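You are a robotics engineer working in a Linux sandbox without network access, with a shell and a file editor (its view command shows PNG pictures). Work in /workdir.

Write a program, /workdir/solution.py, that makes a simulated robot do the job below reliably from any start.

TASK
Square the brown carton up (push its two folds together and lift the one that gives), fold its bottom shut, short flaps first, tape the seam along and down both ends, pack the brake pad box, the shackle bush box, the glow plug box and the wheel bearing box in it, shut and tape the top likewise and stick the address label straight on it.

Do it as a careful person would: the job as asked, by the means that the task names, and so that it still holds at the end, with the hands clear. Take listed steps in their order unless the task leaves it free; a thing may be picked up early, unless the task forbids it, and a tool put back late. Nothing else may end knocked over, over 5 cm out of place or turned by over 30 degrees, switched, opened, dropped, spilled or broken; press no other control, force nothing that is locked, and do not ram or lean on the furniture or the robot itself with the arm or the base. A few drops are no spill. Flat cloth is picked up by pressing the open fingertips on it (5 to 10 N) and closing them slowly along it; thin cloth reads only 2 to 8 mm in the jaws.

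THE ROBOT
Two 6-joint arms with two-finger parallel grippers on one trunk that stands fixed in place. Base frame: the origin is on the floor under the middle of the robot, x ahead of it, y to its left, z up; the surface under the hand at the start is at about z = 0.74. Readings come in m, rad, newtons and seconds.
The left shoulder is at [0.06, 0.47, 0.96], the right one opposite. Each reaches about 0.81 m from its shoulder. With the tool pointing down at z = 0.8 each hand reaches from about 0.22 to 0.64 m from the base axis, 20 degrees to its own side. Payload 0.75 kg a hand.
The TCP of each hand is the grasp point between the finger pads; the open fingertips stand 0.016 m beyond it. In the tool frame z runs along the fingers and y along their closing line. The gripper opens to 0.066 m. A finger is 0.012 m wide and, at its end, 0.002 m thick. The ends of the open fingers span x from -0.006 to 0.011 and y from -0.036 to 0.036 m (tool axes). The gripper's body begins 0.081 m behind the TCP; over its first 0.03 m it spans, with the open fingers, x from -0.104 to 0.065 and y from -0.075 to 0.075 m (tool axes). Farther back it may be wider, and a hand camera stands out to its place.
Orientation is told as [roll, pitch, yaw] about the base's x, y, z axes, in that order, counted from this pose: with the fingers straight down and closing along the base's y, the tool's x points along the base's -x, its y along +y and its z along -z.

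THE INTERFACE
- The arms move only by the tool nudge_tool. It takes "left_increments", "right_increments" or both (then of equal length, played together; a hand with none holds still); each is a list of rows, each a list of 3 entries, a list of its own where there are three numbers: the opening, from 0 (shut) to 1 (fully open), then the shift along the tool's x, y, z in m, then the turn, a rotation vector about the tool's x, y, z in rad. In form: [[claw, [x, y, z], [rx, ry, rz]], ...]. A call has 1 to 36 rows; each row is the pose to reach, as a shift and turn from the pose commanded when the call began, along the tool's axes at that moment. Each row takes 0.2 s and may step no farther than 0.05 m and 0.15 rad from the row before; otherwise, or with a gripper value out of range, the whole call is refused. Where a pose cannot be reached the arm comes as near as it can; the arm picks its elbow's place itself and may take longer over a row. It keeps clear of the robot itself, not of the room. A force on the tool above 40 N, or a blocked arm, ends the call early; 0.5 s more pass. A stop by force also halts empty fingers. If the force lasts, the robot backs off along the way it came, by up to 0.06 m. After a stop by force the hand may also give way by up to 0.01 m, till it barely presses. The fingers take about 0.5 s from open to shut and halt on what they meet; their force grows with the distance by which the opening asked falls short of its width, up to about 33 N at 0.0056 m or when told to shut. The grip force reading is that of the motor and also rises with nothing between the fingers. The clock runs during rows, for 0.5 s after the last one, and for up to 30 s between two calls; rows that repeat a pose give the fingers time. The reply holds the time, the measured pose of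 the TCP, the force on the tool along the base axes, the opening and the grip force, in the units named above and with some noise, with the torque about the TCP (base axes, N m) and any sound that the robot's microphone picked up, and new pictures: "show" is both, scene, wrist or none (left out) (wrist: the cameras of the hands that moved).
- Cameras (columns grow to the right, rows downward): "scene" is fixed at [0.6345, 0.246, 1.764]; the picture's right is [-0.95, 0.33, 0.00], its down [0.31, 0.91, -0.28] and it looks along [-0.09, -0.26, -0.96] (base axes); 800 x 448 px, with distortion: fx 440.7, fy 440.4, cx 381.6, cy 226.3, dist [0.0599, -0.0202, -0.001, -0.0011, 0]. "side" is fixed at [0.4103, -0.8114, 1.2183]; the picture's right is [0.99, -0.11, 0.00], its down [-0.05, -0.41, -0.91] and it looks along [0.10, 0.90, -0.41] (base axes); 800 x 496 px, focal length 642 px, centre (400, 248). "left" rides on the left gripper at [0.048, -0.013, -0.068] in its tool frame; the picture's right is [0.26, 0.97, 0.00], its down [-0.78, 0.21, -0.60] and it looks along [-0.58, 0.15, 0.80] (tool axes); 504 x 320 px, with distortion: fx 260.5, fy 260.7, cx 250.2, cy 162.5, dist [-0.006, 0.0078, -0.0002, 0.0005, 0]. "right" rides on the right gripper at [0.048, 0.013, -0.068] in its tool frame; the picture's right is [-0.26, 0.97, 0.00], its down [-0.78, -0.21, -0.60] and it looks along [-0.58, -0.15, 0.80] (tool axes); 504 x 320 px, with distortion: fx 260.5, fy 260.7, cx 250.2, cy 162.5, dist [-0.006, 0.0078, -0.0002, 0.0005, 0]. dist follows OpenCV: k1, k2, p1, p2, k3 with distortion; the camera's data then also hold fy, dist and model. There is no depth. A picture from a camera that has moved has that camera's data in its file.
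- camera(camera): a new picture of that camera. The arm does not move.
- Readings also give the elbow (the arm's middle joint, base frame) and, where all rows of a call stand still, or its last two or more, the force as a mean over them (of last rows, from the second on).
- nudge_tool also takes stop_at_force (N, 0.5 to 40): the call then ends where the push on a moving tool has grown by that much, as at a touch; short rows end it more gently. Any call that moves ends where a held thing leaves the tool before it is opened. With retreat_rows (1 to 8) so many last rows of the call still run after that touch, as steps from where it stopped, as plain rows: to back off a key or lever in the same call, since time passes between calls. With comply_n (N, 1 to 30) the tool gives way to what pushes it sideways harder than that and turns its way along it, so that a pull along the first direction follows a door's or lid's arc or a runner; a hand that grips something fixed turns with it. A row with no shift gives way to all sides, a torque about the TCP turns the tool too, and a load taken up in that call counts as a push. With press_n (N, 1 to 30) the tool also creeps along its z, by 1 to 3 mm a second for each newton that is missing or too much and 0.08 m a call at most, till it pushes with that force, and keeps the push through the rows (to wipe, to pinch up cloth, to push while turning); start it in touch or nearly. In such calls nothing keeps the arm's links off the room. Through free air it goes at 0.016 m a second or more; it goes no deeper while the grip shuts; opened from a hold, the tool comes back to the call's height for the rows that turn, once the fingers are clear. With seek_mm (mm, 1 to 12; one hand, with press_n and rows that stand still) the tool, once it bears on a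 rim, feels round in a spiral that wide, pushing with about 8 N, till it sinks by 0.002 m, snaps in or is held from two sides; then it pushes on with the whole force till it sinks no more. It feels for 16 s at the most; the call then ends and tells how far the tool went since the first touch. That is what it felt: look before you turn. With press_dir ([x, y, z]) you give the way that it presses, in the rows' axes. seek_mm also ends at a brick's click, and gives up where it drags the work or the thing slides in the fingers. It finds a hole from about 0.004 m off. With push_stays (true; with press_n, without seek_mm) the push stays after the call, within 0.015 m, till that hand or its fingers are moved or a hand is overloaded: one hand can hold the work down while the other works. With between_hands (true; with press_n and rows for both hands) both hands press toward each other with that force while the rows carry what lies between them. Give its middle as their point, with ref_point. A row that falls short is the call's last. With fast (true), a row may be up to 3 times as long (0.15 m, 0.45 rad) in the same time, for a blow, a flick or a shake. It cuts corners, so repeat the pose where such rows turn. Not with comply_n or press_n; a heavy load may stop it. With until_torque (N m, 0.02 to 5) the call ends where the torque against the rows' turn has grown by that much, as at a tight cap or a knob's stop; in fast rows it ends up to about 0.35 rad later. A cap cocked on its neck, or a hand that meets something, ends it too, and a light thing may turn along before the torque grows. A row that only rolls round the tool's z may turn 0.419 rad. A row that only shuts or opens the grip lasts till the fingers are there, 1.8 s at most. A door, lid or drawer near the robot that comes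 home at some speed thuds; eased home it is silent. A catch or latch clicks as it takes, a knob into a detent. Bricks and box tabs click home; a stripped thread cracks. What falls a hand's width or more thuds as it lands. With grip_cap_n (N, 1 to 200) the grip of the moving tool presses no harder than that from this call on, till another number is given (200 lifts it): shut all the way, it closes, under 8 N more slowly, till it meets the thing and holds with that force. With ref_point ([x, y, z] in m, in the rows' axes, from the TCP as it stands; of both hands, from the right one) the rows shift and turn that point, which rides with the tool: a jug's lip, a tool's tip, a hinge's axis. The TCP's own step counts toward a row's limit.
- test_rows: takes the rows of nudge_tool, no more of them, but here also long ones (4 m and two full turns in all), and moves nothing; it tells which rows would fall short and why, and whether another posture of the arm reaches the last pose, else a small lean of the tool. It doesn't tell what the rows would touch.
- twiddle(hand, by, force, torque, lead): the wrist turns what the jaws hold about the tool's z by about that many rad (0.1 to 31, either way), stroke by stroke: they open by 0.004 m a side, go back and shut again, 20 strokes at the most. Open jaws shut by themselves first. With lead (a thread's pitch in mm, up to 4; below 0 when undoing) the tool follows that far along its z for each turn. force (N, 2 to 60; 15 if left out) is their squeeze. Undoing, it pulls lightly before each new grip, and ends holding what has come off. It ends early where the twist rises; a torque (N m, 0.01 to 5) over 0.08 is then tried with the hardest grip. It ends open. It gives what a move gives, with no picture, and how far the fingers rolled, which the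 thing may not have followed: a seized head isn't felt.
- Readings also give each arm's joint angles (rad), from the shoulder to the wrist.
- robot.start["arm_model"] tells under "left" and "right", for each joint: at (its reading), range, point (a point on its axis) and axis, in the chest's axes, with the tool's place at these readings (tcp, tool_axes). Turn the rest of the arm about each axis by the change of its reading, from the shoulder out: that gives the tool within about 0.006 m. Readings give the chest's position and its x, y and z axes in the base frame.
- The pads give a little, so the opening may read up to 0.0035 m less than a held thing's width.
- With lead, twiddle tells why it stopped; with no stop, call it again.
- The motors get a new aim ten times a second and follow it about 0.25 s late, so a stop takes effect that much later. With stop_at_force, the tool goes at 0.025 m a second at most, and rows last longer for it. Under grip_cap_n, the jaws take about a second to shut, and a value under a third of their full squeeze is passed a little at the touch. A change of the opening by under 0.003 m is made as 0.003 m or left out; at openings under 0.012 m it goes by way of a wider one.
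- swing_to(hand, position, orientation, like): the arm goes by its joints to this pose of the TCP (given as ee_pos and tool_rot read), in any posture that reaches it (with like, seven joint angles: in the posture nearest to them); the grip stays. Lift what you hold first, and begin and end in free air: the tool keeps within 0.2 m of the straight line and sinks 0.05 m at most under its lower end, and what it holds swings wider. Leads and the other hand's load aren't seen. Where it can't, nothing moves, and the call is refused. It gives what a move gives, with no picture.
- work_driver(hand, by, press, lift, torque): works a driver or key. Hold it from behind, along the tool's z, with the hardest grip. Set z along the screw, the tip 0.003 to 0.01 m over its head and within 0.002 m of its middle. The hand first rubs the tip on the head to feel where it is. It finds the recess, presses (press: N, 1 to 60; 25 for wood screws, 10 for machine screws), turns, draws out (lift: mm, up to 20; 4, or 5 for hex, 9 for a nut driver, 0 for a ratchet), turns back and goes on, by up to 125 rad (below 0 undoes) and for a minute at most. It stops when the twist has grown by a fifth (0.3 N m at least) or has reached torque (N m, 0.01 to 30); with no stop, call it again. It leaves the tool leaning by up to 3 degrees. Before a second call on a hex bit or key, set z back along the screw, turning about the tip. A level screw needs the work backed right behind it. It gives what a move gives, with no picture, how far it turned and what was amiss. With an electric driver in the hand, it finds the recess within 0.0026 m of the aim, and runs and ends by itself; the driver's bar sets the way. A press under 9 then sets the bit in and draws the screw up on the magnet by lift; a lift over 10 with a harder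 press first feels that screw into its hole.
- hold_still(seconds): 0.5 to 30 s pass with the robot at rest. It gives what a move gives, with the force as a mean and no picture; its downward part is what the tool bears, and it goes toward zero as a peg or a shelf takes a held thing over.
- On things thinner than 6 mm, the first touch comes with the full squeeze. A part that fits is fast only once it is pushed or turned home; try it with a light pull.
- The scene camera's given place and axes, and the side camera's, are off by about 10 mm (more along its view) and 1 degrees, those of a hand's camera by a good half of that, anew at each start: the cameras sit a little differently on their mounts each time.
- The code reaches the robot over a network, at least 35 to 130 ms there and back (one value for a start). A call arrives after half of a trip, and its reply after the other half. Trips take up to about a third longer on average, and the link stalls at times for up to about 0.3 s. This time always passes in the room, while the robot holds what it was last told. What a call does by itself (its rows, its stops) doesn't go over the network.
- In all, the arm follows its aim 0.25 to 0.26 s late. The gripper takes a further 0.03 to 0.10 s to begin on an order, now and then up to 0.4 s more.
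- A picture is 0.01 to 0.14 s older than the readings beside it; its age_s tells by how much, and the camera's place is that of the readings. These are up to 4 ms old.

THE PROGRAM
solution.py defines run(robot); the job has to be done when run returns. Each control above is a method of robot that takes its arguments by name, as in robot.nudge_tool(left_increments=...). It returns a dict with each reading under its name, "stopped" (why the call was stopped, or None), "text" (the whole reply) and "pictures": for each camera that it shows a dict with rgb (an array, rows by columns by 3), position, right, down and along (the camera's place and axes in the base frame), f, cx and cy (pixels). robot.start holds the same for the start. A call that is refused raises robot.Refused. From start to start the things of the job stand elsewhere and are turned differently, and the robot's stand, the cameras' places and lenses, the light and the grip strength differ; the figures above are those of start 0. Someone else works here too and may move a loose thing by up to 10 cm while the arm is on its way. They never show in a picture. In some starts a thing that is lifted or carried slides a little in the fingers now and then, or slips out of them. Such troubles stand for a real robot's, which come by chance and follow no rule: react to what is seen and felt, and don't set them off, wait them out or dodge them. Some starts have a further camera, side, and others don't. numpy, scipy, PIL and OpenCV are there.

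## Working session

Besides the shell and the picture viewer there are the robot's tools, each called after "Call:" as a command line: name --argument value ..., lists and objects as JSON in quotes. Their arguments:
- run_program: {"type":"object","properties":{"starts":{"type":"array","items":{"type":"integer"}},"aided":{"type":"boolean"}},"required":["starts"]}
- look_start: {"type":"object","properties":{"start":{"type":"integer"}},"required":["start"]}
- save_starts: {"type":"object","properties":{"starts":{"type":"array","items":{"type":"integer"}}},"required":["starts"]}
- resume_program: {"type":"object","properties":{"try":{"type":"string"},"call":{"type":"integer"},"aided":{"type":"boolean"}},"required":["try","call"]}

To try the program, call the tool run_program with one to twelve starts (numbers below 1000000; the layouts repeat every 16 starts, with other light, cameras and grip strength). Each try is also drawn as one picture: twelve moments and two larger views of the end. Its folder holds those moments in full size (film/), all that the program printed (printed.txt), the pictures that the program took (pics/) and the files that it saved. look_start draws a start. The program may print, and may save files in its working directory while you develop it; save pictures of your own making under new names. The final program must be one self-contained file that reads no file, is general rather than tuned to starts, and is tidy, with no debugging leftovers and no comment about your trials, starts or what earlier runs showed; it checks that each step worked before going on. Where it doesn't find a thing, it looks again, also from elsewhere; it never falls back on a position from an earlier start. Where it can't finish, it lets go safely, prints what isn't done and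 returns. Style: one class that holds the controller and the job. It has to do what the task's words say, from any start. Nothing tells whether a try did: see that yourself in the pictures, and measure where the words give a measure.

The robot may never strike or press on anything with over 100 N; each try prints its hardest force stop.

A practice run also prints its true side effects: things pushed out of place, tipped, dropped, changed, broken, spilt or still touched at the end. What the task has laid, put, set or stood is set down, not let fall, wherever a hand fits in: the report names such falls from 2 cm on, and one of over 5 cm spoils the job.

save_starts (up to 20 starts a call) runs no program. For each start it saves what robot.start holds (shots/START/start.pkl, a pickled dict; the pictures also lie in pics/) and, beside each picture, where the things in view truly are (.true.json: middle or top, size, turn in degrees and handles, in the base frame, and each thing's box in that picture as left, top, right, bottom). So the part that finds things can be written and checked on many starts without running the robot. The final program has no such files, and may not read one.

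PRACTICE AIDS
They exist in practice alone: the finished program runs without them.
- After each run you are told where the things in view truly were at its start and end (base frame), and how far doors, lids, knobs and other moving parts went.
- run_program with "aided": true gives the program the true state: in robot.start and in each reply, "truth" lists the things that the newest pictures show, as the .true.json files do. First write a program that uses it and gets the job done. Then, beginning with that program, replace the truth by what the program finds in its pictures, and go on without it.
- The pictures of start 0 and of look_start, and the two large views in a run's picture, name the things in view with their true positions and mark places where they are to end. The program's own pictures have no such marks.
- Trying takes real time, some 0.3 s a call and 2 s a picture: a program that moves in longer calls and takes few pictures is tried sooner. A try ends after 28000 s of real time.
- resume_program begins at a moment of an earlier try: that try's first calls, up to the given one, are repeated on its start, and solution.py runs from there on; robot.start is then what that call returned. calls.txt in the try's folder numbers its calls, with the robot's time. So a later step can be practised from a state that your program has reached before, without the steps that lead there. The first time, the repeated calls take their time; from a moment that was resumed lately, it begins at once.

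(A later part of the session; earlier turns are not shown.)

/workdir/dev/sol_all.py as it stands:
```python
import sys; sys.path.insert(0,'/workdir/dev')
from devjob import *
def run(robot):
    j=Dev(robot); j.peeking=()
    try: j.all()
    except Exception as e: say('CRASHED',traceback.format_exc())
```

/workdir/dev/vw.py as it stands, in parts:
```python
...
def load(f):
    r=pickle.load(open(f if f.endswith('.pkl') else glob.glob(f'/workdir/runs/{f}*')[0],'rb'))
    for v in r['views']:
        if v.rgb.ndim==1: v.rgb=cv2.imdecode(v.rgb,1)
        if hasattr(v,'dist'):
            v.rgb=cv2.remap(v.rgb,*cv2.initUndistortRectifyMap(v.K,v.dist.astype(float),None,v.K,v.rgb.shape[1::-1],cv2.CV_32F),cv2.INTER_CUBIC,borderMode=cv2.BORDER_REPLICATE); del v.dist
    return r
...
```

```bash
cd /workdir; sed -n 1200,1510p solution.py
```

```text
    def crease(self, hand, hinge, out, camera, lean):
        """Squeezes a half folded flap against the inside of its wall, so that it stays down."""
        def astride(inward, height, grip, lean=0):
            R = tool(slant(out, lean) + 0.3 * camera, camera)
            return self.within_reach(hand, goal(hinge - inward * out + height * Z - 0.018 * camera, R, grip, by=TIP))

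        down = [astride(0.008, 0.10, 1, lean), astride(0.012, 0.02, 1, lean / 2), astride(0.012, -0.032, 1)]
        self.begin({hand: down})
        self.go(hand, *down, step=0.015)
        for grip in (0.6, 0.3, 0.2):
            with suppress(RuntimeError):  # the yielding flap is taken for a thing that slips out
                self.go(hand, astride(0.033 * grip - 0.003, -0.032, grip), step=0.005, hold=1)
        self.go(hand, astride(0.025, -0.032, 0.9), astride(0.02, 0.02, 0.9, lean / 2), astride(0.01, 0.10, 0.9, lean))

    def turn_standing(self, carton, yaw, place):
        """Takes the upturned carton by a long flap, and turns and moves it."""
        first, last = (wrap(angle + np.pi / 4) - np.pi / 4 for angle in (carton.yaw, yaw))

        def held(share, lift=0.008, grip=0):
            along = rot_z(first + share * (last - first)) @ X
            middle = carton.centre + share * (place - carton.centre)
            return goal(at_height(middle, 0.974 + lift) + SHORT / 2 * np.cross(along, Z), tool(Z, -along), grip)

        reach = [self.within_reach("right", held(0, 0.06, 0.7)), held(0, 0, 0.7)]
        carry = [held(share) for share in np.linspace(0, 1, 5)] + [held(1, -0.002)]
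        self.begin({"right": reach + carry}, carton)
        self.go("right", *reach)
        self.grip("right", 0)
        self.go("right", *carry, step=0.02, turn=0.08, hold=1)
        self.let_go("right", 0.5, 0.05 * Z)

    def fold_short_top(self, carton, out):
        """Pushes a short top flap over with one finger of the open right hand, then creases it."""
        hinge, camera = at_height(carton.centre, RIM - 0.0055) + LONG / 2 * out, np.cross(Z, out) * np.sign(-out[0])

        def astride(inward, height, grip):
            return goal(hinge - inward * out + height * Z, tool(Z, camera), grip, by=TIP)

        reach = [self.within_reach("right", astride(-0.055, 0.11, 0.5)), self.within_reach("right", astride(-0.04, 0.05, 0.5))]
        fold = [self.within_reach("right", astride(-0.02, 0.045, 0.7)), astride(0.005, 0.03, 1), astride(0.012, 0.01, 1), astride(0.012, -0.032, 1)]
        self.begin({"right": reach + fold}, carton)
        self.go("right", *reach)
        self.go("right", *fold, step=0.012)
        for grip in (0.6, 0.3, 0.2):
            with suppress(RuntimeError):  # the yielding flap is taken for a thing that slips out
                self.go("right", astride(0.033 * grip - 0.003, -0.032, grip), step=0.005, hold=1)
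        self.go("right", astride(0.025, -0.032, 0.9), astride(0.02, 0.02, 0.9), self.within_reach("right", astride(0.01, 0.10, 0.9)))

    # ---- Taping

    def hold_flaps(self, carton):
        """Presses both long flaps shut with the open left hand, from the near end."""
        def pressing(turn, height, force):
            point = at_height(carton.centre, carton.rim + 0.002 + height) - 0.01 * e + aside * n
            return goal(point, tool(slant(rot_z(rad(turn)) @ -X, 46), Z), 1, -force * Z, TIP)

        (e, n, _), aside = rot_z(carton.yaw).T, 0
        for _ in range(3):
            way = self.easiest("left", [[self.within_reach("left", pressing(turn, 0.09, 0)), pressing(turn, 0.03, 4),
                                         pressing(turn, 0.002, 18)] for turn in (-22, -26, -30, -34)])
            self.begin({"left": way})
            self.go("left", *way, step=0.012, hold=1)
            astray = (self.pose("left")[0] - way[-1].p) @ n
            if abs(astray) < 0.006:
                return
            self.go("left", *way[1::-1], step=0.02)  # a finger has missed its flap, whose edge pushes the hand away
            aside -= 0.005 * np.sign(astray)
        raise RuntimeError("the long flaps do not go down together")

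    def hold_side(self, carton):
        """Moves the left hand out of the tape's way, onto the left flap."""
        e, n, _ = rot_z(carton.yaw).T
        R = tool(slant(n, 52), Z)

        def pressing(out, height, force):
            return goal(at_height(carton.centre, carton.rim + 0.002 + height) + out * n, R, 0, -force * Z, TIP)

        self.go("left", shifted(self.aim["left"], 0.035 * Z - 0.02 * e))
        self.go("left", shifted(self.aim["left"], 0.1 * n, 0))
        way = [pressing(0.08, 0.035, 0), pressing(0.058, 0.008, 0), pressing(0.058, 0.003, 18)]
        self.begin({"left": way})
        self.go("left", *way, step=0.012)

    def gun_arc(self, gun):
        """From the grasp of the lying gun to where it hangs clear, its nose staying on the table meanwhile."""
        for turn in rad([0, 2, -2, 4, -4, 6, -6, 8, -8, 10, -10]):  # the last joint cannot point the camera outward
            nose = at_height(gun.centre, TABLE) + rot_z(gun.yaw) @ (0.041 * X + 0.207 * rot_z(turn) @ X)
            ways = [(rot_z(gun.yaw + turn * (1 + share)) @ X, 82 - 55 * share) for share in np.linspace(0, 1, 7)]
            arc = [goal(nose + 0.209 * slant(-along, angle), tool(Z, along), 0) for along, angle in ways]
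            arc += [shifted(arc[-1], 0.04 * Z), shifted(arc[-1], 0.17 * Z - 0.1 * ways[-1][0])]
            q, least = self.plan("right", arc)
            if least > 0.05 and q[4] > 0:
                return arc
        raise RuntimeError("the tape gun lies out of reach")

    def take_gun(self, gun):
        """Lifts the gun in a light grip, so that it tips until its handle rests on the palm."""
        arc = self.gun_arc(gun)
        way = [shifted(arc[0], 0.08 * Z, 0.75), shifted(arc[0], ZERO, 0.75)]
        self.begin({"right": way + arc}, gun)
        self.go("right", *way, step=0.015, hold=1)
        self.grip("right", 0, hold=5, grip_cap_n=13)
        if not self.holds("right", 0.024):
            raise RuntimeError("the tape gun is not in the jaws")
        self.load["right"] = SimpleNamespace(weight=3, point=ZERO, middle=ZERO)
        self.go("right", *arc[1:-1], step=0.018, hold=1)
        self.grip("right", 0, hold=2, grip_cap_n=200)
        self.go("right", arc[-1])

    def put_gun_back(self):
        """Lays the gun down a little short of its place, since it slides forward as it tips back."""
        arc = [shifted(w, -0.007 * rot_z(self.gun_rest.yaw) @ X) for w in self.gun_arc(self.gun_rest)[::-1]]
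        self.begin({"right": arc})
        self.go("right", arc[1])
        self.go("right", arc[2], step=0.012, grip_cap_n=13)
        self.load["right"] = None
        self.go("right", *arc[3:], step=0.015, hold=1)
        self.grip("right", 0.75, grip_cap_n=200)
        self.go("right", shifted(self.aim["right"], 0.12 * Z))

    def right_gun(self, gun):
        """Hangs a fallen gun from its handle, turns it round and lays it down in its place, by way of its edge if need be."""
        def rising(handle, axes, yaw, camera, lean):
            """The grip's way while the gun rolls up onto its nose."""
            way, across = [], rot_z(yaw) @ Y
            turn = spin((rad(70 - lean / 4) + np.arcsin(axes[2, 0])) / 8 * across)
            for share in np.linspace(0, 1, 9):
                handle = at_height(handle, TABLE - (gun_hull() @ axes[2]).min())
                pivot = handle + axes @ (ROLL if on_edge else ROLLER)
                R = spin(-rad(lean) * share * across) @ tool(Z, rot_z(camera) @ X)
                way.append(self.within_reach("right", goal(handle - 0.02 * axes[:, 0], R, 0, by=0.007 * Z), ZERO))
                handle, axes = pivot + turn @ (handle - pivot), turn @ axes
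            return way

        def carrying(side, twist, turn):
            yaw = self.gun_rest.yaw + rad(turn + 12 * on_edge)
            axes = rot_z(yaw) @ (rot_y(rad(-20)) @ rot_x(-np.pi / 2) if on_edge else np.eye(3))
            handle = self.gun_rest.handle + on_edge * np.array([-0.015, 0.06, 0])
            first, last = ((angle - outward) % (2 * np.pi) + outward for angle in (gun.yaw + side + rad(twist), yaw + side + reverse))
            up, down = rising(gun.handle, gun.axes, gun.yaw, first, 0), rising(handle, axes, yaw, last, 32)[::-1]
            round_ = [self.within_reach("right", goal(at_height(blend(up[-1], down[0], share).p, 1.07), tool(Z, rot_z(camera) @ X), 0))
                      for share, camera in np.linspace((0, first), (1, last), 7)]
            hinge, tilt = at_height(down[-1].p, TABLE) - 0.025 * rot_z(yaw) @ Y, spin(rad(36) * on_edge * rot_z(yaw) @ X)
            return up + round_ + [shifted(down[0], 0.04 * Z)] + down + [goal(hinge + tilt @ (down[-1].p - hinge), tilt @ down[-1].R, 0)]

        on_edge, reverse = abs(gun.axes[2, 2]) < 0.7, np.pi * ((rot_z(gun.yaw) @ Y @ gun.axes)[1:].sum() < 0)
        outward = np.arctan2(*(gun.handle - SHOULDER["right"])[1::-1])
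        way = self.easiest("right", [carrying(side, twist, turn) for twist, turn, side in product((0, 14, -14), (0, -14, 14), (0, np.pi))])
        reach = [self.within_reach("right", shifted(way[0], 0.12 * Z, 0.9)), shifted(way[0], ZERO, 0.9)]
        self.begin({"right": reach + way}, gun)
        self.go("right", *reach, step=0.015, hold=1)
        self.grip("right", 0, hold=5, grip_cap_n=13)
        if not self.holds("right", 0.032 if on_edge else 0.024):
            raise RuntimeError("the tape gun is not in the jaws")
        self.go("right", *way[1:10], step=0.018, hold=3)
        self.grip("right", 0, hold=2, grip_cap_n=200)
        self.go("right", *way[10:18], step=0.02)
        self.go("right", *way[18:], step=0.015, hold=1, grip_cap_n=13)
        self.grip("right", 0.8, grip_cap_n=200)
        self.go("right", *[shifted(self.aim["right"], rise * Z - 0.04 * self.aim["right"].R[:, 2]) for rise in (0, 0.1)], step=0.015)

    def ready_gun(self):
        """The gun, lying as the hand has to take it."""
        for _ in range(3):
            gun = self.find_gun()
            if gun.axes[2, 2] > 0.97 and abs(gun.yaw) < rad(30):
                return gun
            self.right_gun(gun)
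        raise RuntimeError("the tape gun does not lie ready")

    def seat_gun(self, row):
        middle, axes = (part[0] for part in gun_in_hand(row[None]))
        self.gun = SimpleNamespace(axes=axes, roller=middle + axes @ ROLLER)
        self.load["right"] = SimpleNamespace(weight=4, point=self.gun.roller, middle=middle + axes @ [0.093, 0.018, 0])

    def gun_goal(self, carton, along, height, lean, pull=0, press=0, aside=0):
        """The waypoint that holds the gun's roller over the seam, the gun leaning back toward the robot."""
        e, n, _ = rot_z(carton.yaw).T
        down, ahead = -slant(-e, lean), slant(e, 90 - lean)
        R = np.column_stack([down, ahead, np.cross(down, ahead)]) @ self.gun.axes.T
        roller = at_height(carton.centre, carton.rim + 0.014 + height) + along * e + aside * n
        return goal(roller, R, 0, -pull * e - press * Z, self.gun.roller)

    def measure_gun(self, carton):
        """Holds the gun up as for taping, and sees with the left hand's camera how it sits in the jaws."""
        self.seat_gun(SEAT)
        beside, over = self.gun_goal(carton, 0.085, 0.08, 15, aside=-0.24), self.gun_goal(carton, 0.04, 0.08, 15)
        self.begin({"right": [beside, over, self.gun_goal(carton, -LONG / 2, -0.058, 50)]})
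        self.go("right", over, hold=1)
        views = []
        for turn, lean in ((-20, 70), (45, 55)):
            self.begin({"left": [watching(at_height(self.spot, carton.rim + 0.16), rot_z(rad(turn)) @ Y, lean, 0.33)]}, hold=1)
            views += self.look("left")
        p, R = self.pose("right")
        found = fit(views, partial(held_gun, p=p, R=R), SEAT, [0.025, 0.025, rad(20), rad(4)], 3000)
        self.park("left")
        self.go("right", beside)
        if found.quality < 0.45:
            raise RuntimeError("the tape gun does not sit in the jaws as it should")
        self.seat_gun(found.row)

    def run_tape(self, carton):
        end, at = LONG / 2 + 0.0135, partial(self.gun_goal, carton)

        def do(*stages, step=0.008):
            self.go("right", *[at(*stage) for stage in stages], step=step, turn=0.06, hold=1)

        approach = [at(end - 0.04, 0.0, 15, aside=-0.24), at(end + 0.02, -0.04, 2, aside=-0.13), at(end + 0.015, -0.054, -5)]
        self.begin({"right": approach + [at(0, 0, 16), at(-end, -0.052, 62)]})
        self.go("right", *approach, step=0.02, turn=0.08, hold=1)
        # The soft shoulder lets the roller stray sideways under load, so the stages aim off by as much.
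        self.heard = ""
        do((end, -0.054, -5, 8, 0, -0.008))
        do((end, -0.035, -3, 8, -1, -0.009))
        if "rip" not in self.heard:
            raise RuntimeError("the tape has not caught on the far end")
        self.heard = ""
        do((end, -0.012, 0, 7, -2, -0.011), (end - 0.002, 0.008, 4, 4, -2, -0.014))
        do((end - 0.014, 0.01, 6, 2, 0, -0.011), (end - 0.022, 0, 8, 2, 10, -0.008), (end - 0.07, 0, 14, 2, 10, -0.003))
        self.hold_side(carton)
        if "snap" in self.heard:
            raise RuntimeError("the tape has parted")
        do((0.02, 0, 16, 2, 10), (-0.04, 0, 20, 2, 10, 0.003), (-end + 0.01, 0, 44, 1, 10, 0.007))
        do((-end - 0.012, 0.002, 47, 1, 3, 0.003), (-end - 0.028, 0, 52, 1, 0))
        do((-end - 0.02, -0.022, 60, 0, 1), (-end - 0.008, -0.031, 62, 0, 1), (-end, -0.032, 62, -7, 1, 0.002))
        do((-end, -0.052, 62, -7, 2, 0.004))
        do((-end, -0.052, 42, -7, 2, 0.004))
        do((-end, -0.052, 32, -7, 2, 0.004))
        do((-end - 0.045, -0.052, 32), (-end - 0.05, 0.02, 22))
        self.go("right", at(-end - 0.04, 0.075, 15, aside=-0.03), at(-0.06, 0.08, 15, aside=-0.22))

    # ---- Turning over

    def flip_goal(self, hand, centre, height, yaw, roll, lean, gap=0.0, push=17):
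        """The waypoint that sets a hand's fingertips on a long wall of the rolling carton."""
        out, up = SIDE[hand] * rot_z(yaw) @ Y, rot_z(yaw) @ rot_y(rad(roll)) @ Z
        point = at_height(centre, height) + out * (SHORT / 2 + 0.0015 + gap + TIP[0] * abs(np.sin(rad(lean))))
        return goal(point, tool(out * np.cos(rad(lean)) + up * np.sin(rad(lean)), up), float(hand == "right"), -push * out, TIP)

    def flip(self, carton, place):
        """Lifts the carton between both hands and rolls it upright: the right drives, the left is the pivot."""
        def both(centre, height, yaw, roll, lean, *press):
            return (self.flip_goal("left", centre, height, yaw, 0, 50, *press),
                    self.flip_goal("right", centre, height, yaw, roll, lean, *press))

        def do(stages, **options):
            self.move(dict(zip(HANDS, zip(*stages))), **options)

        c, yaw = carton.centre, carton.yaw
        reach = [both(c, 0.953, yaw, 0, 40, 0.05, 0), both(c, 0.856, yaw, 0, 40, 0.02, 0), both(c, 0.856, yaw, 0, 40, 0.004, 0)]
        slide = [both(c, 0.856, yaw, 0, 40, 0, 6), both(place, 0.856, 0, 0, 40, 0, 6), both(place, 0.856, 0, 0, 40, 0.008, 0)]
        take = [both(place, 0.853, 0, 0, 12, 0.008, 0), both(place, 0.853, 0, 0, 12)]
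        lift = [both(place, 0.876, 0, 0, 11), both(place, 0.93, 0, 0, 5)]
        roll = [both(place, 0.93, 0, -angle, lean) for angle, lean in ((60, 0), (120, 0), (180, -5))]
        lower = [both(place, height, 0, -180, -12) for height in (0.83, 0.818, 0.810, 0.803, 0.796)]
        self.begin(dict(zip(HANDS, zip(*reach, *slide, *take, *lift, *roll, *lower))), carton)
        do(reach)
        do(slide, step=0.008)
        do(take, step=0.005, hold=2)
        do(lift, step=0.012, turn=0.03)
        do(roll, turn=0.06)
        for stage in lower:
            do([stage], step=0.007, turn=0.015)
            if min(self.pose(h)[0][2] - self.aim[h].p[2] for h in HANDS) > 0.003:
                break
        height = self.where("right")[2]
        do([both(place, height, 0, -180, -12, 0.004, 0), both(place, height + 0.01, 0, -180, -25, 0.02, 0),
            both(place, 0.95, 0, -180, -30, 0.05, 0)])

    def spread(self, carton):
        """Bends the long top flaps out, so that they stay out of the way."""
        def both(angle, push=0, radius=0.057):
            poses = []
            for h in HANDS:
                out = SIDE[h] * rot_z(carton.yaw) @ Y
                normal = slant(out, 90 - angle)
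                point = at_height(carton.centre, 0.845) + SHORT / 2 * out + radius * slant(-out, angle) - 0.004 * normal
                poses.append(self.within_reach(h, goal(point, tool(slant(out, 25), -out), 0, push * normal, TIP)))
            return poses

        inside = [both(12, 0, 0.11), both(25)]
        bend = [both(0, 2), both(-25, 4), both(-50, 5), both(-75, 5), both(-90, 5), both(-105, 5)]
        leave = [both(-80), both(-55), both(-35), both(-25, 0, 0.12)]
        self.begin(dict(zip(HANDS, zip(*inside, *bend, *leave))), carton)
        self.move(dict(zip(HANDS, zip(*inside))))
        self.move(dict(zip(HANDS, zip(*bend))), step=0.012, hold=3)
        self.move(dict(zip(HANDS, zip(*leave))), step=0.02)

    def drag(self, carton, place, yaw):
        """Slides the open carton sideways, with the open right hand against the inside of a long wall."""
        side = np.sign(place[1] - carton.centre[1])

        def inside(centre, yaw, height, gap=0.0):
            wall = side * rot_z(yaw) @ Y
            return goal(at_height(centre, height) + (0.074 - gap) * wall, tool(slant(-wall, 8), wall), 1, by=NAIL)

        down = [inside(carton.centre, carton.yaw, 0.95, 0.04), inside(carton.centre, carton.yaw, 0.81, 0.015)]
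        slide = [inside(carton.centre, carton.yaw, 0.81), inside(place, yaw, 0.81)]
        up = [inside(place, yaw, 0.81, 0.02), inside(place, yaw, 0.95, 0.04)]
        self.begin({"right": down + slide + up}, carton)
        self.go("right", *down)
        self.go("right", *slide, step=0.012, hold=1)
        self.go("right", *up)

    # ---- Packing

    def grasps(self, hand, box, blocks, most_lean, most_depth):
        """Ways to take a lying box from above that keep clear of the blocks, the best first."""
        options = []
        for across in (0, 1):
```

```bash
cd /workdir; sed -n 1510,1803p solution.py
```

```text
        for across in (0, 1):
            length, width, height = box.size[1 - across], box.size[across], box.size[2]
            for side, pitch, roll, offset, depth, play in product(
                    (1, -1), (0, 10, -10, 20, -20, 30, -30, 40, -40), (0, 8, -8, 16, -16, 24, -24),
                    (0, 0.012, -0.012, 0.024, -0.024), (most_depth, 0.012), (0.022, 0.011)):
                if width < OPENING - 0.008 and abs(offset) < length / 2 - 0.015 and np.hypot(pitch, roll) <= most_lean:
                    cost = abs(pitch) / 15 + abs(roll) / 6 + abs(offset) / 0.01 - depth / 0.008 - play / 0.011
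                    options.append((cost, across, side, pitch, roll, offset, min(depth, height - 0.004), play))
        for _, across, side, pitch, roll, offset, depth, play in sorted(options):
            along = side * box.axes[:, 1 - across]
            level = tool(slant(along, pitch), along)
            R, width = spin(rad(roll) * along) @ level, box.size[across] / np.cos(rad(roll)) + play
            point = box.centre + offset * along + (box.size[2] / 2 - depth) * Z
            grasp = goal(point, R, min(1, width / OPENING), by=TIP)
            if not postures(hand, grasp.p, R):
                continue
            grasp.p += max(0, TABLE + 0.002 - (grasp.p + hand_points(width) @ R.T)[:, 2].min()) * Z
            over = shifted(grasp, (0.04 + box.size[2]) * unit(Z - R[:, 2]))
            way = [self.within_reach(hand, shifted(over, 0.04 * Z + 0.035 * R[:, 0])), over, grasp]
            if hand_clearance(way, blocks) > 0.003 and self.plan(hand, way)[1] > 0.05:
                held = goal(point, level, by=TIP)
                yield SimpleNamespace(hand=hand, way=way, width=box.size[across],
                                      box=block(level.T @ (box.centre - held.p), level.T @ box.axes, box.size))

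    def holding(self, grasp, box, lift=0.0, grip=0):
        """The waypoint that brings the grasped box to where `box` lies."""
        return goal(box.centre + lift * Z, box.axes @ grasp.box.axes.T, grip, by=grasp.box.centre)

    def plan_packing(self, name, box, blocks):
        """The right hand's grasp that takes a box into its slot, and that slot."""
        along, height = SLOTS[name]
        axes = rot_z(self.carton.yaw)
        centre = at_height(self.carton.centre, FLOOR + height + box.size[2] / 2) + along * axes[:, 0]
        for grasp in self.grasps("right", box, blocks, 10, 0.016):
            for quarters in range(4):
                slot = block(centre, axes @ rot_z(quarters * np.pi / 2), box.size)
                way = [self.holding(grasp, slot, 0.1), self.holding(grasp, slot)]
                if abs(way[1].R[:, 1] @ axes[:, 0]) > 0.9 and way[1].R[1, 0] * grasp.way[2].R[1, 0] > 0 and self.plan("right", way)[1] > 0.05:
                    return grasp, slot
        return None

    def plan_relay(self, name, box, blocks):
        """A grasp of either hand that takes a box to a free place from which the right hand can pack it, and that place."""
        places = [block([x, y, TABLE + box.size[2] / 2], rot_z(rad(yaw)), box.size)
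                  for x, y, yaw in sorted(product(np.arange(0.29, 0.5, 0.03), np.arange(-0.07, 0.06, 0.02), (90, 60, 120, 30, 150, 0)),
                                          key=lambda p: np.hypot(p[0] - 0.35, p[1] - 0.01) + abs(p[2] - 90) / 1000)]
        outlines = [footprint(place.centre, np.arctan2(*place.axes[1::-1, 0]), *box.size[:2]) for place in places]
        free = (place for place, outline in zip(places, outlines)
                if outline[:, 0].min() > self.edge + 0.008 and clearance(outline, blocks) > 0.015)
        places = list(islice((place for place in free if self.plan_packing(name, place, blocks)), 12))
        for hand in HANDS:
            for grasp in islice(self.grasps(hand, box, blocks, 45, 0.024), 60):
                for place, half in product(places, (0, 1)):
                    place = block(place.centre, place.axes @ rot_z(half * np.pi), box.size)
                    way = [self.holding(grasp, place, lift, grasp.width / OPENING + 0.14) for lift in (0.07, 0)]
                    if self.plan(hand, way)[1] > 0.05 and hand_clearance(way, blocks) > 0.006:
                        return grasp, place
        raise RuntimeError(f"the {name} is out of reach")

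    def raised(self, hand, w, height):
        return self.within_reach(hand, shifted(w, max(0, height - w.p[2]) * Z))

    def pick(self, name, grasp, height):
        """Looks at a box from close by, corrects the grasp by what that shows, takes the box and lifts it."""
        hand, box = grasp.hand, self.boxes[name]
        self.begin({hand: [self.raised(hand, grasp.way[0], height)] + grasp.way})
        self.go(hand, grasp.way[0], hold=1)
        model = partial(lying_box, size=box.size, colour=BOX_COLOURS[name])
        start = [*box.centre[:2], np.arctan2(*box.axes[1::-1, 0]), TABLE]
        seen = box_found(fit(self.look(hand), model, start, [0.016, 0.016, 0.2, 0], 300, BOX_COLOURS[name] + " white"))
        if seen.quality < 0.6:
            raise RuntimeError(f"the {name} is not where it was")
        turn = seen.axes @ box.axes.T
        over, down = (goal(seen.centre + turn @ (w.p - box.centre), turn @ w.R, w.grip) for w in grasp.way[1:])
        self.go(hand, over, down, step=0.015, hold=1)
        self.grip(hand, 0)
        if not self.holds(hand, grasp.width):
            raise RuntimeError(f"the {name} is not in the jaws")
        back = [shifted(w, ZERO, 0) for w in (self.raised(hand, over, height), over, down)]
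        self.carried = SimpleNamespace(hand=hand, width=grasp.width, back=back)
        self.go(hand, *back[1::-1], step=0.02)

    def set_down(self, hand, above, near, down):
        self.begin({hand: [above, near, down]})
        self.go(hand, near, step=0.02)
        with suppress(RuntimeError):  # the box has come to rest early
            self.go(hand, shifted(down, -0.001 * Z), step=0.008, hold=1)
        self.carried = None
        self.grip(hand, min(1, (self.opening(hand) + 0.009) / OPENING), hold=2)
        self.go(hand, *[shifted(w, ZERO, self.aim[hand].grip) for w in (near, above)], step=0.02)

    def move_box(self, name):
        """Takes a box one stage on: into the carton if the right hand reaches it, else to where it does."""
        box = self.boxes[name]
        blocks = self.surroundings(name) + open_carton_blocks(self.carton)
        packing = self.plan_packing(name, box, blocks)
        grasp, place = packing or self.plan_relay(name, box, blocks)
        height = 0.96 if packing else 0.9
        self.pick(name, grasp, height)
        down = self.holding(grasp, place)
        self.set_down(grasp.hand, self.raised(grasp.hand, down, height), shifted(down, 0.025 * Z), down)
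        self.boxes[name] = place
        if not packing:
            self.park(grasp.hand)
        return bool(packing)

    # ---- Labelling

    def pinching(self, point, along, pitch, grip):
        """The waypoint that points the left hand along the label and down, one finger above the other."""
        return goal(point, tool(slant(-along, 90 - pitch), np.cross(Z, along)), grip, by=TIP)

    def take_label(self, label):
        """Lifts the overhanging end with the lower finger, shuts the upper one on it and peels the label off."""
        along = rot_z(label.yaw) @ X

        def lower_tip(inward, height, grip):
            point = label.centre + (inward - LABEL[0] / 2) * along + height * Z
            return self.pinching(point + grip * OPENING / 2 * slant(along, pitch), along, pitch, grip)

        for pitch in range(40, 66, 5):
            way = [lower_tip(-0.008, 0.09, 0.7), lower_tip(-0.008, 0, 0.7), lower_tip(-0.004, -0.016, 0.7), lower_tip(0.013, -0.016, 0.7)]
            if hand_clearance(way + [lower_tip(0.014, 0.008, 0)], self.surroundings()[-1:]) > 0.012:
                break
        self.begin({"left": way}, label)
        self.go("left", *way, step=0.012, hold=1)
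        self.go("left", lower_tip(0.013, 0.001, 0.7), step=0.004, hold=1)
        self.go("left", *[lower_tip(0.014, 0.008 - 0.01 * grip, grip) for grip in np.linspace(0.65, 0, 12)], hold=2)
        self.go("left", lower_tip(0.02, 0.03, 0), lower_tip(0.04, 0.07, 0), lower_tip(0.05, 0.16, 0), step=0.008)

    def stick_label(self, carton):
        """Lays the label on the left flap from its far end on, and dabs it down with the right hand."""
        e, n, _ = rot_z(carton.yaw).T
        middle = at_height(carton.centre, RIM + 0.001) + 0.035 * n
        far, free = middle + LABEL[0] / 2 * e, LABEL[0] - 0.015

        def held(slope, lift=0.0, grip=0, back=0.0):
            return self.pinching(far + free * slant(-e, 90 - slope) + lift * Z - back * e, e, 32, grip)

        def over(along, height, aside=0.0, force=0):
            return goal(middle + along * e + aside * n + height * Z, tool(slant(-n, 20), -e), 0, -force * Z, TIP)

        def dabs(places):
            return [over(along, height, aside, force) for along, aside in places
                    for height, force in ((0.012, 0), (0, 6), (0.012, 0))]

        self.begin({"left": [held(45, 0.05), held(6)]})
        left_behind = fit(self.look("scene"), lying_label, self.label.row, [0.11, 0.11, 0.5])
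        if left_behind.quality > 0.7 and left_behind.shares["white"] > 0.6:
            raise RuntimeError("the label is still on its feeder")
        self.go("left", held(45, 0.015))
        self.go("left", held(45), held(25), held(6), step=0.006, hold=1)
        self.begin({"right": [over(0.045, 0.08), over(0.045, 0), over(-0.05, 0)]})
        self.go("right", *dabs([(0.045, 0), (0.022, 0), (0, 0)])[:-1], step=0.01, hold=1)
        self.grip("left", 0.25, hold=2)
        self.go("left", held(6, 0.004, 0.25, 0.03), step=0.006)
        self.go("left", held(6, 0.06, 0.25, 0.04), shifted(held(6, 0.1, 0.25, 0.02), 0.2 * Y))
        self.go("right", over(0, 0.012), *dabs([(-0.022, 0), (-0.046, 0)] + [(along, -0.025) for along in (-0.045, -0.015, 0.015, 0.045)]
                                                + [(along, 0.025) for along in (0.045, 0.015, -0.015, -0.045)]), step=0.012)
        self.go("right", over(-0.045, 0.08, 0.025))

    # ---- The job

    def square_up(self):
        def room(place):
            w = goal(place + 0.115 * Y, tool(slant(Y, 24), -Y), by=NAIL)
            return np.vstack([footprint(place, 0, 0.25, LONG), w.p + hand_points(0) @ w.R.T])

        self.open_flat(self.find_lying(), self.roomiest([np.array([0.455, y, TABLE]) for y in (-0.13, -0.145, -0.16, -0.175)], room))

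    def fold_bottom_ends(self):
        self.fold_pair(self.see_carton(), LONG / 2, UPTURNED - 0.0045, 0, 100, 4)
        self.park()
        carton = self.see_carton()
        for h, lean in (("left", 20), ("right", 10)):
            out = SIDE[h] * rot_z(wrap(carton.yaw, np.pi / 2)) @ Y
            self.crease(h, at_height(carton.centre, UPTURNED - 0.0045) + LONG / 2 * out, out, SIDE[h] * np.cross(Z, out), lean)
            self.park(h)

    def fold_top_ends(self):
        carton = self.see_carton()
        for end in (1, -1):
            self.fold_short_top(carton, end * rot_z(carton.yaw) @ X)

    def fold_sides(self):
        carton = self.see_carton()
        self.fold_pair(carton, SHORT / 2, carton.rim, min(*carton.flaps["long"], 0), 90, 6)

    def tape(self):
        carton = self.see_carton()
        self.take_gun(self.ready_gun())
        self.measure_gun(carton)
        self.hold_flaps(carton)
        self.run_tape(carton)
        self.put_gun_back()
        self.go("left", shifted(self.aim["left"], 0.06 * Z + 0.04 * Y))

    def turn_over(self):
        def room(place):
            low = [self.flip_goal("right", place, *pose) for pose in ((0.853, 0, 0, 12, 0.008), (0.803, 0, -180, -12))]
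            low.append(self.flip_goal("left", place, 0.803, 0, 0, 50, 0.02))
            return np.vstack([footprint(place, 0, LONG + 0.04, SHORT)] + [w.p + hand_points(OPENING * w.grip) @ w.R.T for w in low])

        places = [np.array([self.spot[0], -0.12 + aside, TABLE]) for aside in sorted(np.arange(-0.04, 0.041, 0.01), key=abs)]
        self.flip(self.see_carton(), self.roomiest(places, room))

    def packing_place(self):
        places = [np.array([self.spot[0], y, TABLE]) for y in (-0.24, -0.22, -0.2, -0.18)]
        return self.roomiest(places, lambda place: footprint(place, 0, LONG, SHORT + 0.02))

    def pack(self, name):
        if self.attempt:
            self.boxes[name] = self.find_box(name)
        if not (self.move_box(name) or self.move_box(name)):
            raise RuntimeError(f"the {name} is not within the right hand's reach yet")

    def put_label(self):
        carton = self.see_carton()
        self.begin({"left": [watching(self.label.centre, Y, 0, 0.28)]}, hold=1)
        self.label = self.find_label()
        self.take_label(self.label)
        self.stick_label(carton)

    def stands(self, rim, place, yaw, play=1):
        carton = self.find_carton(rim, place, yaw)
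        return np.linalg.norm(carton.centre - place) < 0.025 * play and abs(carton.yaw - yaw) < rad(7) * play

    def steps(self):
        """What is to be done, how it is done, and how to see that it is."""
        def shut(side, fold_ends):
            return [(f"fold the {side}'s short flaps", fold_ends, partial(self.has_flaps, "short", 60, 180)),
                    (f"fold the {side}'s long flaps", self.fold_sides, partial(self.has_flaps, "long", 25, 180)),
                    (f"tape the {side}", self.tape, self.is_taped)]

        bottom = shut("bottom", self.fold_bottom_ends)
        bottom.insert(1, ("turn the carton lengthwise", lambda: self.turn_standing(self.see_carton(), SKEW, self.spot),
                          lambda: self.stands(UPTURNED, self.spot, SKEW)))
        return [("look the table over", self.survey, lambda: self.spot is not None),
                ("square the carton up", self.square_up, lambda: self.find_lying().shear > rad(75)),
                ("stand the carton on its top", lambda: self.stand_up(self.find_lying(), self.spot),
                 lambda: self.stands(UPTURNED, self.spot, np.pi / 2, 3) and np.median(np.abs(self.carton.row[4:])) < rad(30)),
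                *bottom,
                ("turn the carton over", self.turn_over, self.is_upright),
                ("spread the top's long flaps", lambda: self.spread(self.see_carton()), partial(self.has_flaps, "long", -180, -30)),
                ("make room for packing", lambda: self.drag(self.see_carton(), self.packing_place(), 0),
                 lambda: self.stands(RIM, self.packing_place(), 0, 1.5)),
                *[(f"pack the {name}", partial(self.pack, name), partial(self.is_packed, name)) for name in BOXES],
                ("bring the carton back", lambda: self.drag(self.see_carton(), self.spot, SKEW), lambda: self.stands(RIM, self.spot, SKEW)),
                *shut("top", self.fold_top_ends),
                ("stick the label on", self.put_label, self.is_labelled)]

    def withdraw(self):
        """Sets down what the hands hold and takes them clear of the work."""
        troubles = RuntimeError, self.robot.Refused
        with suppress(*troubles):
            if self.load["right"] and self.holds("right", 0.024):
                rise = max(self.carton.rim + 0.09 - self.where("right", self.load["right"].point)[2], 0) * Z
                self.go("right", *[self.within_reach("right", shifted(self.aim["right"], shift)) for shift in (rise, rise - 0.05 * Y)])
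                self.put_gun_back()
            if self.carried and self.holds(self.carried.hand, self.carried.width):
                self.set_down(self.carried.hand, *self.carried.back)
        self.carried = self.load["right"] = None
        for h in HANDS:
            with suppress(*troubles):
                self.grip(h, min(1, (self.opening(h) + 0.012) / OPENING), grip_cap_n=200)
            with suppress(*troubles):
                back = shifted(self.aim[h], -0.025 * self.aim[h].R[:, 2])
                self.go(h, *[self.within_reach(h, shifted(back, rise * max(0, 1.02 - back.p[2]) * Z)) for rise in (0, 0.3, 0.6, 1)])
        with suppress(*troubles):
            self.park()

    def accomplish(self, task, act, done):
        """Does a step, again if it does not show as done; tells whether it does in the end."""
        for self.attempt in range(4):
            try:
                act()
                self.park()
            except (RuntimeError, self.robot.Refused) as trouble:
                print(f"{task}: {trouble}")
                self.withdraw()
            with suppress(RuntimeError, self.robot.Refused):
                if done():
                    return True
        return False

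    def work(self):
        steps = self.steps()
        while steps and self.accomplish(*steps[0]):
            steps.pop(0)
        print("Not done: " + ", ".join(task for task, _, _ in steps) if steps else "The carton is packed, taped and labelled.")


def run(robot):
    CartonJob(robot).work()
```

```bash
cd /workdir; ls runs/135_start128/film runs/135_start128/*.png; python3 - <<'EOF'
import cv2
im=cv2.imread('/workdir/runs/135_start128/film.png'); print(im.shape)
im=cv2.imread('/workdir/runs/135_start128/film/11_1067s.png'); print(im.shape)
EOF
grep -n "peek" -r src dev/*.sh dev/sol_all.py | head -20
```

```text
runs/135_start128/film.png

runs/135_start128/film:
00_0s.png
01_93s.png
02_205s.png
03_310s.png
04_458s.png
05_540s.png
06_742s.png
07_830s.png
08_861s.png
09_991s.png
10_1006s.png
11_1067s.png
(1000, 1280, 3)
(400, 640, 3)
src/66_flip.py:31:        self.peek()
src/66_flip.py:33:        self.peek()
src/66_flip.py:38:        self.peek()
src/66_flip.py:60:        self.peek()
src/70_pack.py:83:        self.peek()
src/70_pack.py:95:        self.peek()
src/64_tape.py:106:        self.peek()
src/64_tape.py:110:        self.peek()
src/64_tape.py:113:        self.peek()
src/64_tape.py:115:        self.peek()
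src/64_tape.py:117:        self.peek()
src/64_tape.py:165:            self.peek()
src/64_tape.py:170:        self.peek()
src/60_square.py:65:        self.peek()
src/60_square.py:82:            self.peek()
src/60_square.py:119:        self.peek()
src/80_label.py:22:        self.peek()
src/80_label.py:24:        self.peek()
src/80_label.py:26:        self.peek()
src/80_label.py:28:        self.peek()
```

View /workdir/runs/135_start128/film.png

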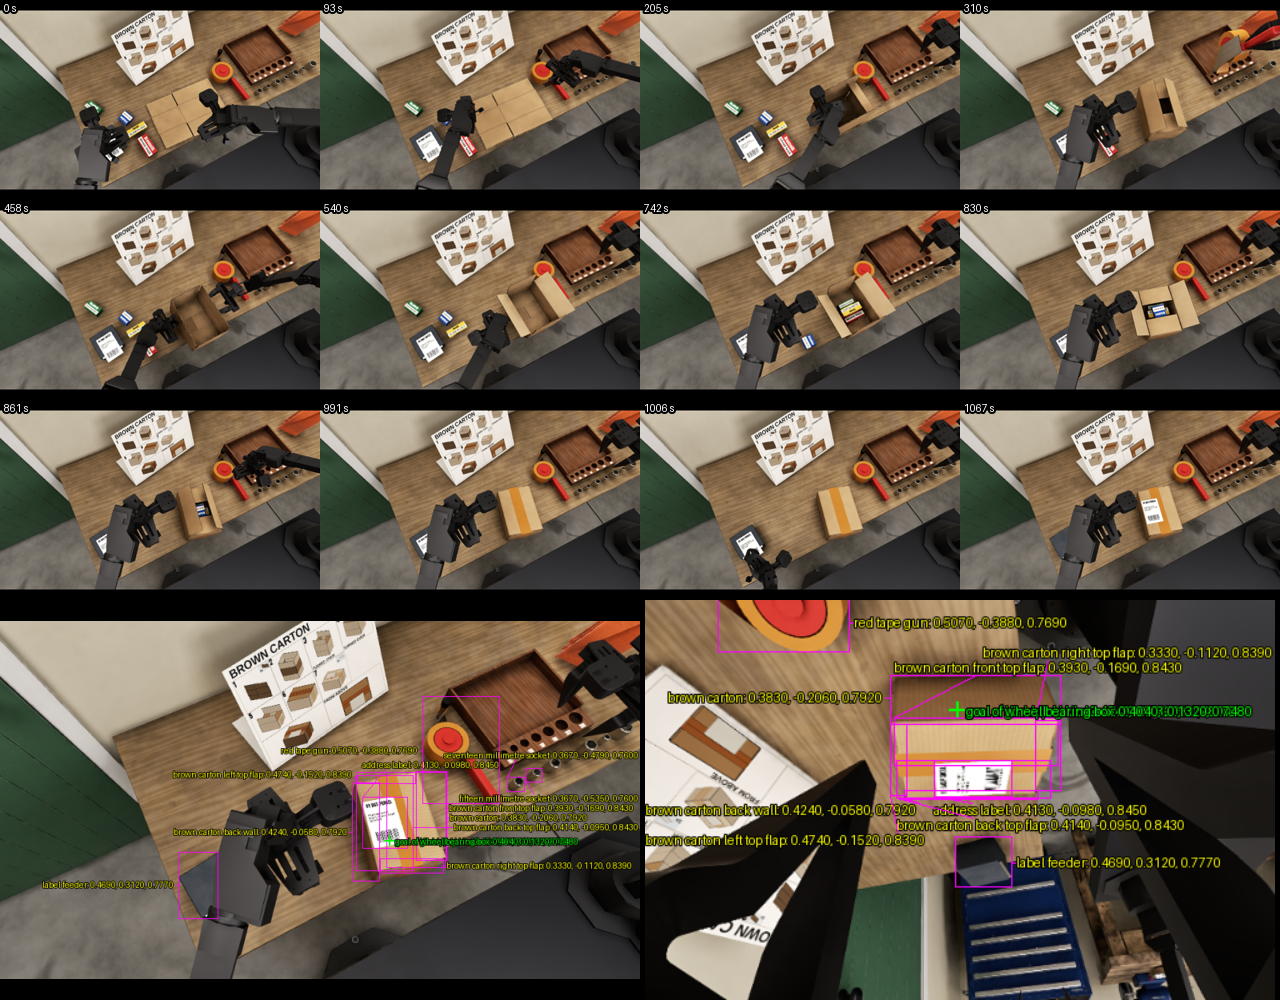

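```bash
cd /workdir; cat runs/135_start130/printed.txt; grep -n -i "stop\|force" runs/135_start130/calls.txt | head; sed -n 1,5p runs/135_start130/calls.txt; awk 'NR>=288 && NR<=312' runs/135_start130/calls.txt | cut -c1-220; ls runs/135_start130/pics | grep png | sed -n 85,110p | tr '\n' ' '; ls shots | tr '\n' ' '; python3 - <<'EOF'
import json,glob
d=json.load(open('/workdir/shots/2/pics/000_scene.true.json')) if glob.glob('/workdir/shots/2/pics/000_scene.true.json') else None
print(glob.glob('/workdir/shots/2/*'), glob.glob('/workdir/shots/2/pics/*'))
print(json.dumps(d)[:2500])
EOF
```

```text
pack the brake pad box: a move ended early: stopped in row 1 (left hand): the force on the tool passed its limit at 40 N (the readings are from after the stop); the commanded pose is now the measured one
tape the top: a move ended early: stopped in row 1 (right hand): the held thing left the tool; the commanded pose is now the measured one
The carton is packed, taped and labelled.
1 0.8 s swing_to
2 1.7 s swing_to
3 7.3 s nudge_tool
4 7.4 s camera
5 7.5 s camera
288 581.3 s nudge_tool
289 583.5 s nudge_tool
290 585.1 s nudge_tool
291 586.5 s nudge_tool
292 589.1 s nudge_tool
293 591.3 s nudge_tool
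294 591.4 s camera
295 591.5 s camera
296 591.6 s camera
297 598.4 s nudge_tool
298 599.4 s nudge_tool
299 599.5 s camera
300 602.5 s nudge_tool
301 604.0 s nudge_tool
302 606.0 s nudge_tool
303 609.0 s nudge_tool
304 610.8 s nudge_tool
305 612.4 s nudge_tool
306 613.8 s nudge_tool
307 616.0 s nudge_tool
308 622.8 s nudge_tool
309 624.2 s nudge_tool
310 627.6 s nudge_tool
311 628.8 s nudge_tool
312 628.9 s camera
246_scene.png 249_left.png 250_right.png 251_scene.png 267_left.png 268_right.png 269_scene.png 272_left.png 273_right.png 274_scene.png 280_left.png 281_right.png 282_scene.png 284_right.png 285_scene.png 290_left.png 291_right.png 292_scene.png 295_left.png 305_left.png 306_right.png 307_scene.png 309_left.png 310_right.png 311_scene.png 315_right.png 0 1 10 11 12 13 14 15 2 3 4 5 6 7 8 9 ['/workdir/shots/2/start.pkl', '/workdir/shots/2/pics'] ['/workdir/shots/2/pics/000_scene.png', '/workdir/shots/2/pics/000_left.json', '/workdir/shots/2/pics/000_left.png', '/workdir/shots/2/pics/000_side.true.json', '/workdir/shots/2/pics/000_scene.json', '/workdir/shots/2/pics/000_scene.true.json', '/workdir/shots/2/pics/000_right.true.json', '/workdir/shots/2/pics/000_right.png', '/workdir/shots/2/pics/000_left.true.json', '/workdir/shots/2/pics/000_side.json', '/workdir/shots/2/pics/000_right.json', '/workdir/shots/2/pics/000_side.png']
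{"time_s": 0.0, "things": [{"name": "brown carton", "centre": [0.391, -0.096, 0.742], "size": [0.22, 0.101, 0.004], "yaw": -75.0, "tilt": 0, "foot_top_z": [0.74, 0.743]}, {"name": "brake pad box", "centre": [0.354, 0.12, 0.759], "size": [0.1, 0.052, 0.038], "yaw": 17.0, "tilt": 0, "foot_top_z": [0.74, 0.778], "box": [414, 176, 459, 231]}, {"name": "brown carton inside", "top": [0.348, -0.108, 0.818], "size": [0.208, 0.138], "yaw": -75.0}, {"name": "shackle bush box", "centre": [0.574, 0.117, 0.76], "size": [0.08, 0.044, 0.04], "yaw": 49.0, "tilt": 0, "foot_top_z": [0.74, 0.78], "box": [434, 288, 481, 327]}, {"name": "glow plug box", "centre": [0.703, 0.2, 0.752], "size": [0.1, 0.036, 0.024], "yaw": 140.0, "tilt": 0, "foot_top_z": [0.74, 0.764], "box": [489, 338, 532, 394]}, {"name": "wheel bearing box", "centre": [0.458, 0.099, 0.751], "size": [0.056, 0.056, 0.022], "yaw": -80.0, "tilt": 0, "foot_top_z": [0.74, 0.762], "box": [418, 237, 454, 271]}, {"name": "address label", "centre": [0.413, 0.263, 0.815], "size": [0.076, 0.114, 0.0], "yaw": -80.0, "tilt": 0, "foot_top_z": [0.814, 0.816], "box": [487, 181, 545, 246]}, {"name": "label feeder", "centre": [0.439, 0.267, 0.777], "size": [0.12, 0.118, 0.075], "yaw": -80.0, "tilt": 0, "foot_top_z": [0.74, 0.815], "box": [477, 205, 560, 267]}, {"name": "brown carton left bottom flap", "centre": [0.3, -0.084, 0.748], "handles": [[0.277, -0.115, 0.749]], "moves": "turns", "axis": [0.26, -0.96, 0.03], "pivot": [0.336, -0.074, 0.748], "now": 0.0, "shut_open": [90.0, 0.0], "box": [300, 169, 376, 227]}, {"name": "brown carton front bottom flap", "centre": [0.305, -0.119, 0.742], "handles": [[0.267, -0.093, 0.742]], "moves": "turns", "axis": [-0.26, 0.96, 0.0], "pivot": [0.342, -0.109, 0.742], "now": 0.0, "shut_open": [90.0, 0.0], "box":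 [297, 167, 360, 226]}, {"name": "brown carton left wall", "centre": [0.382, -0.062, 0.748], "moves": "turns", "axis": [-0.96, -0.26, 0.0], "pivot": [0.401, -0.134, 0.749], "now": 2.0, "shut_open": [90.0, 0.0], "box": [313, 198, 396, 267]}, {"name": "brown carton left top flap", "centre": [0.463, -0.039, 0.748], "handles": [[0.492, -0.032, 0.748]], "moves": "turns", "axis": [-0.26, 0.96, -0.03], "pivot": [0.427, -0.05, 0.748], "now": 0.0, "shut_open": [90.0, 0.0], "box": [332, 238, 410, 300]}, {"name": "brown carton back bottom flap", "centre": [0.345, -0.264, 0.751], "handles": [[0.326, -0.306, 0.751]], "moves": "turns", "axis": [0.26, -0.96, 0.0], "pivot": [0.382, -0.254, 0.751], "now"
```

```bash
cd /workdir; awk 'NR>=296 && NR<=340' runs/135_start130/calls.txt | tr '\n' ';'; echo; python3 - <<'EOF'
import cv2, numpy as np, json, glob
f='/workdir/runs/135_start130/pics/'
names=['292_scene','295_left','305_left','307_scene','309_left','311_scene']
t=[]
for n in names:
    im=cv2.imread(f+n+'.png')
    if 'scene' in n: im=im[60:380,190:694]
    cv2.putText(im,n,(4,14),0,0.5,(0,0,255),1); t.append(im)
    j=json.load(open(f+n+'.json')); print(n,{k:j[k] for k in j if k in('position','time_s','clock','age_s')}, list(j)[:12])
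cv2.imwrite('/tmp/a.jpg',np.vstack([np.hstack(t[:3]),np.hstack(t[3:])]),[1,90])
EOF
```

```text
296 591.6 s camera;297 598.4 s nudge_tool;298 599.4 s nudge_tool;299 599.5 s camera;300 602.5 s nudge_tool;301 604.0 s nudge_tool;302 606.0 s nudge_tool;303 609.0 s nudge_tool;304 610.8 s nudge_tool;305 612.4 s nudge_tool;306 613.8 s nudge_tool;307 616.0 s nudge_tool;308 622.8 s nudge_tool;309 624.2 s nudge_tool;310 627.6 s nudge_tool;311 628.8 s nudge_tool;312 628.9 s camera;313 631.9 s nudge_tool;314 633.5 s nudge_tool;315 635.9 s nudge_tool;316 638.6 s nudge_tool;317 640.8 s nudge_tool;318 642.4 s nudge_tool;319 643.8 s nudge_tool;320 646.4 s nudge_tool;321 648.4 s nudge_tool;322 648.5 s camera;323 648.6 s camera;324 648.7 s camera;325 653.3 s nudge_tool;326 654.6 s nudge_tool;327 654.7 s camera;328 657.4 s nudge_tool;329 659.0 s nudge_tool;330 661.4 s nudge_tool;331 664.8 s nudge_tool;332 666.6 s nudge_tool;333 668.2 s nudge_tool;334 669.6 s nudge_tool;335 671.9 s nudge_tool;336 674.8 s nudge_tool;337 678.4 s nudge_tool;338 680.0 s nudge_tool;339 680.0 s camera;340 682.8 s nudge_tool;
292_scene {'position': [0.5278, 0.3268, 1.9171], 'age_s': 0.079} ['position', 'right', 'down', 'along', 'f', 'cx', 'cy', 'fy', 'dist', 'model', 'age_s']
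295_left {'position': [0.2827, 0.084, 0.9501], 'age_s': 0.042} ['position', 'right', 'down', 'along', 'f', 'cx', 'cy', 'fy', 'dist', 'model', 'age_s']
305_left {'position': [0.363, 0.201, 1.1733], 'age_s': 0.036} ['position', 'right', 'down', 'along', 'f', 'cx', 'cy', 'fy', 'dist', 'model', 'age_s']
307_scene {'position': [0.5278, 0.3268, 1.9171], 'age_s': 0.111} ['position', 'right', 'down', 'along', 'f', 'cx', 'cy', 'fy', 'dist', 'model', 'age_s']
309_left {'position': [0.1948, 0.3341, 1.1304], 'age_s': 0.048} ['position', 'right', 'down', 'along', 'f', 'cx', 'cy', 'fy', 'dist', 'model', 'age_s']
311_scene {'position': [0.5278, 0.3268, 1.9171], 'age_s': 0.122} ['position', 'right', 'down', 'along', 'f', 'cx', 'cy', 'fy', 'dist', 'model', 'age_s']
```

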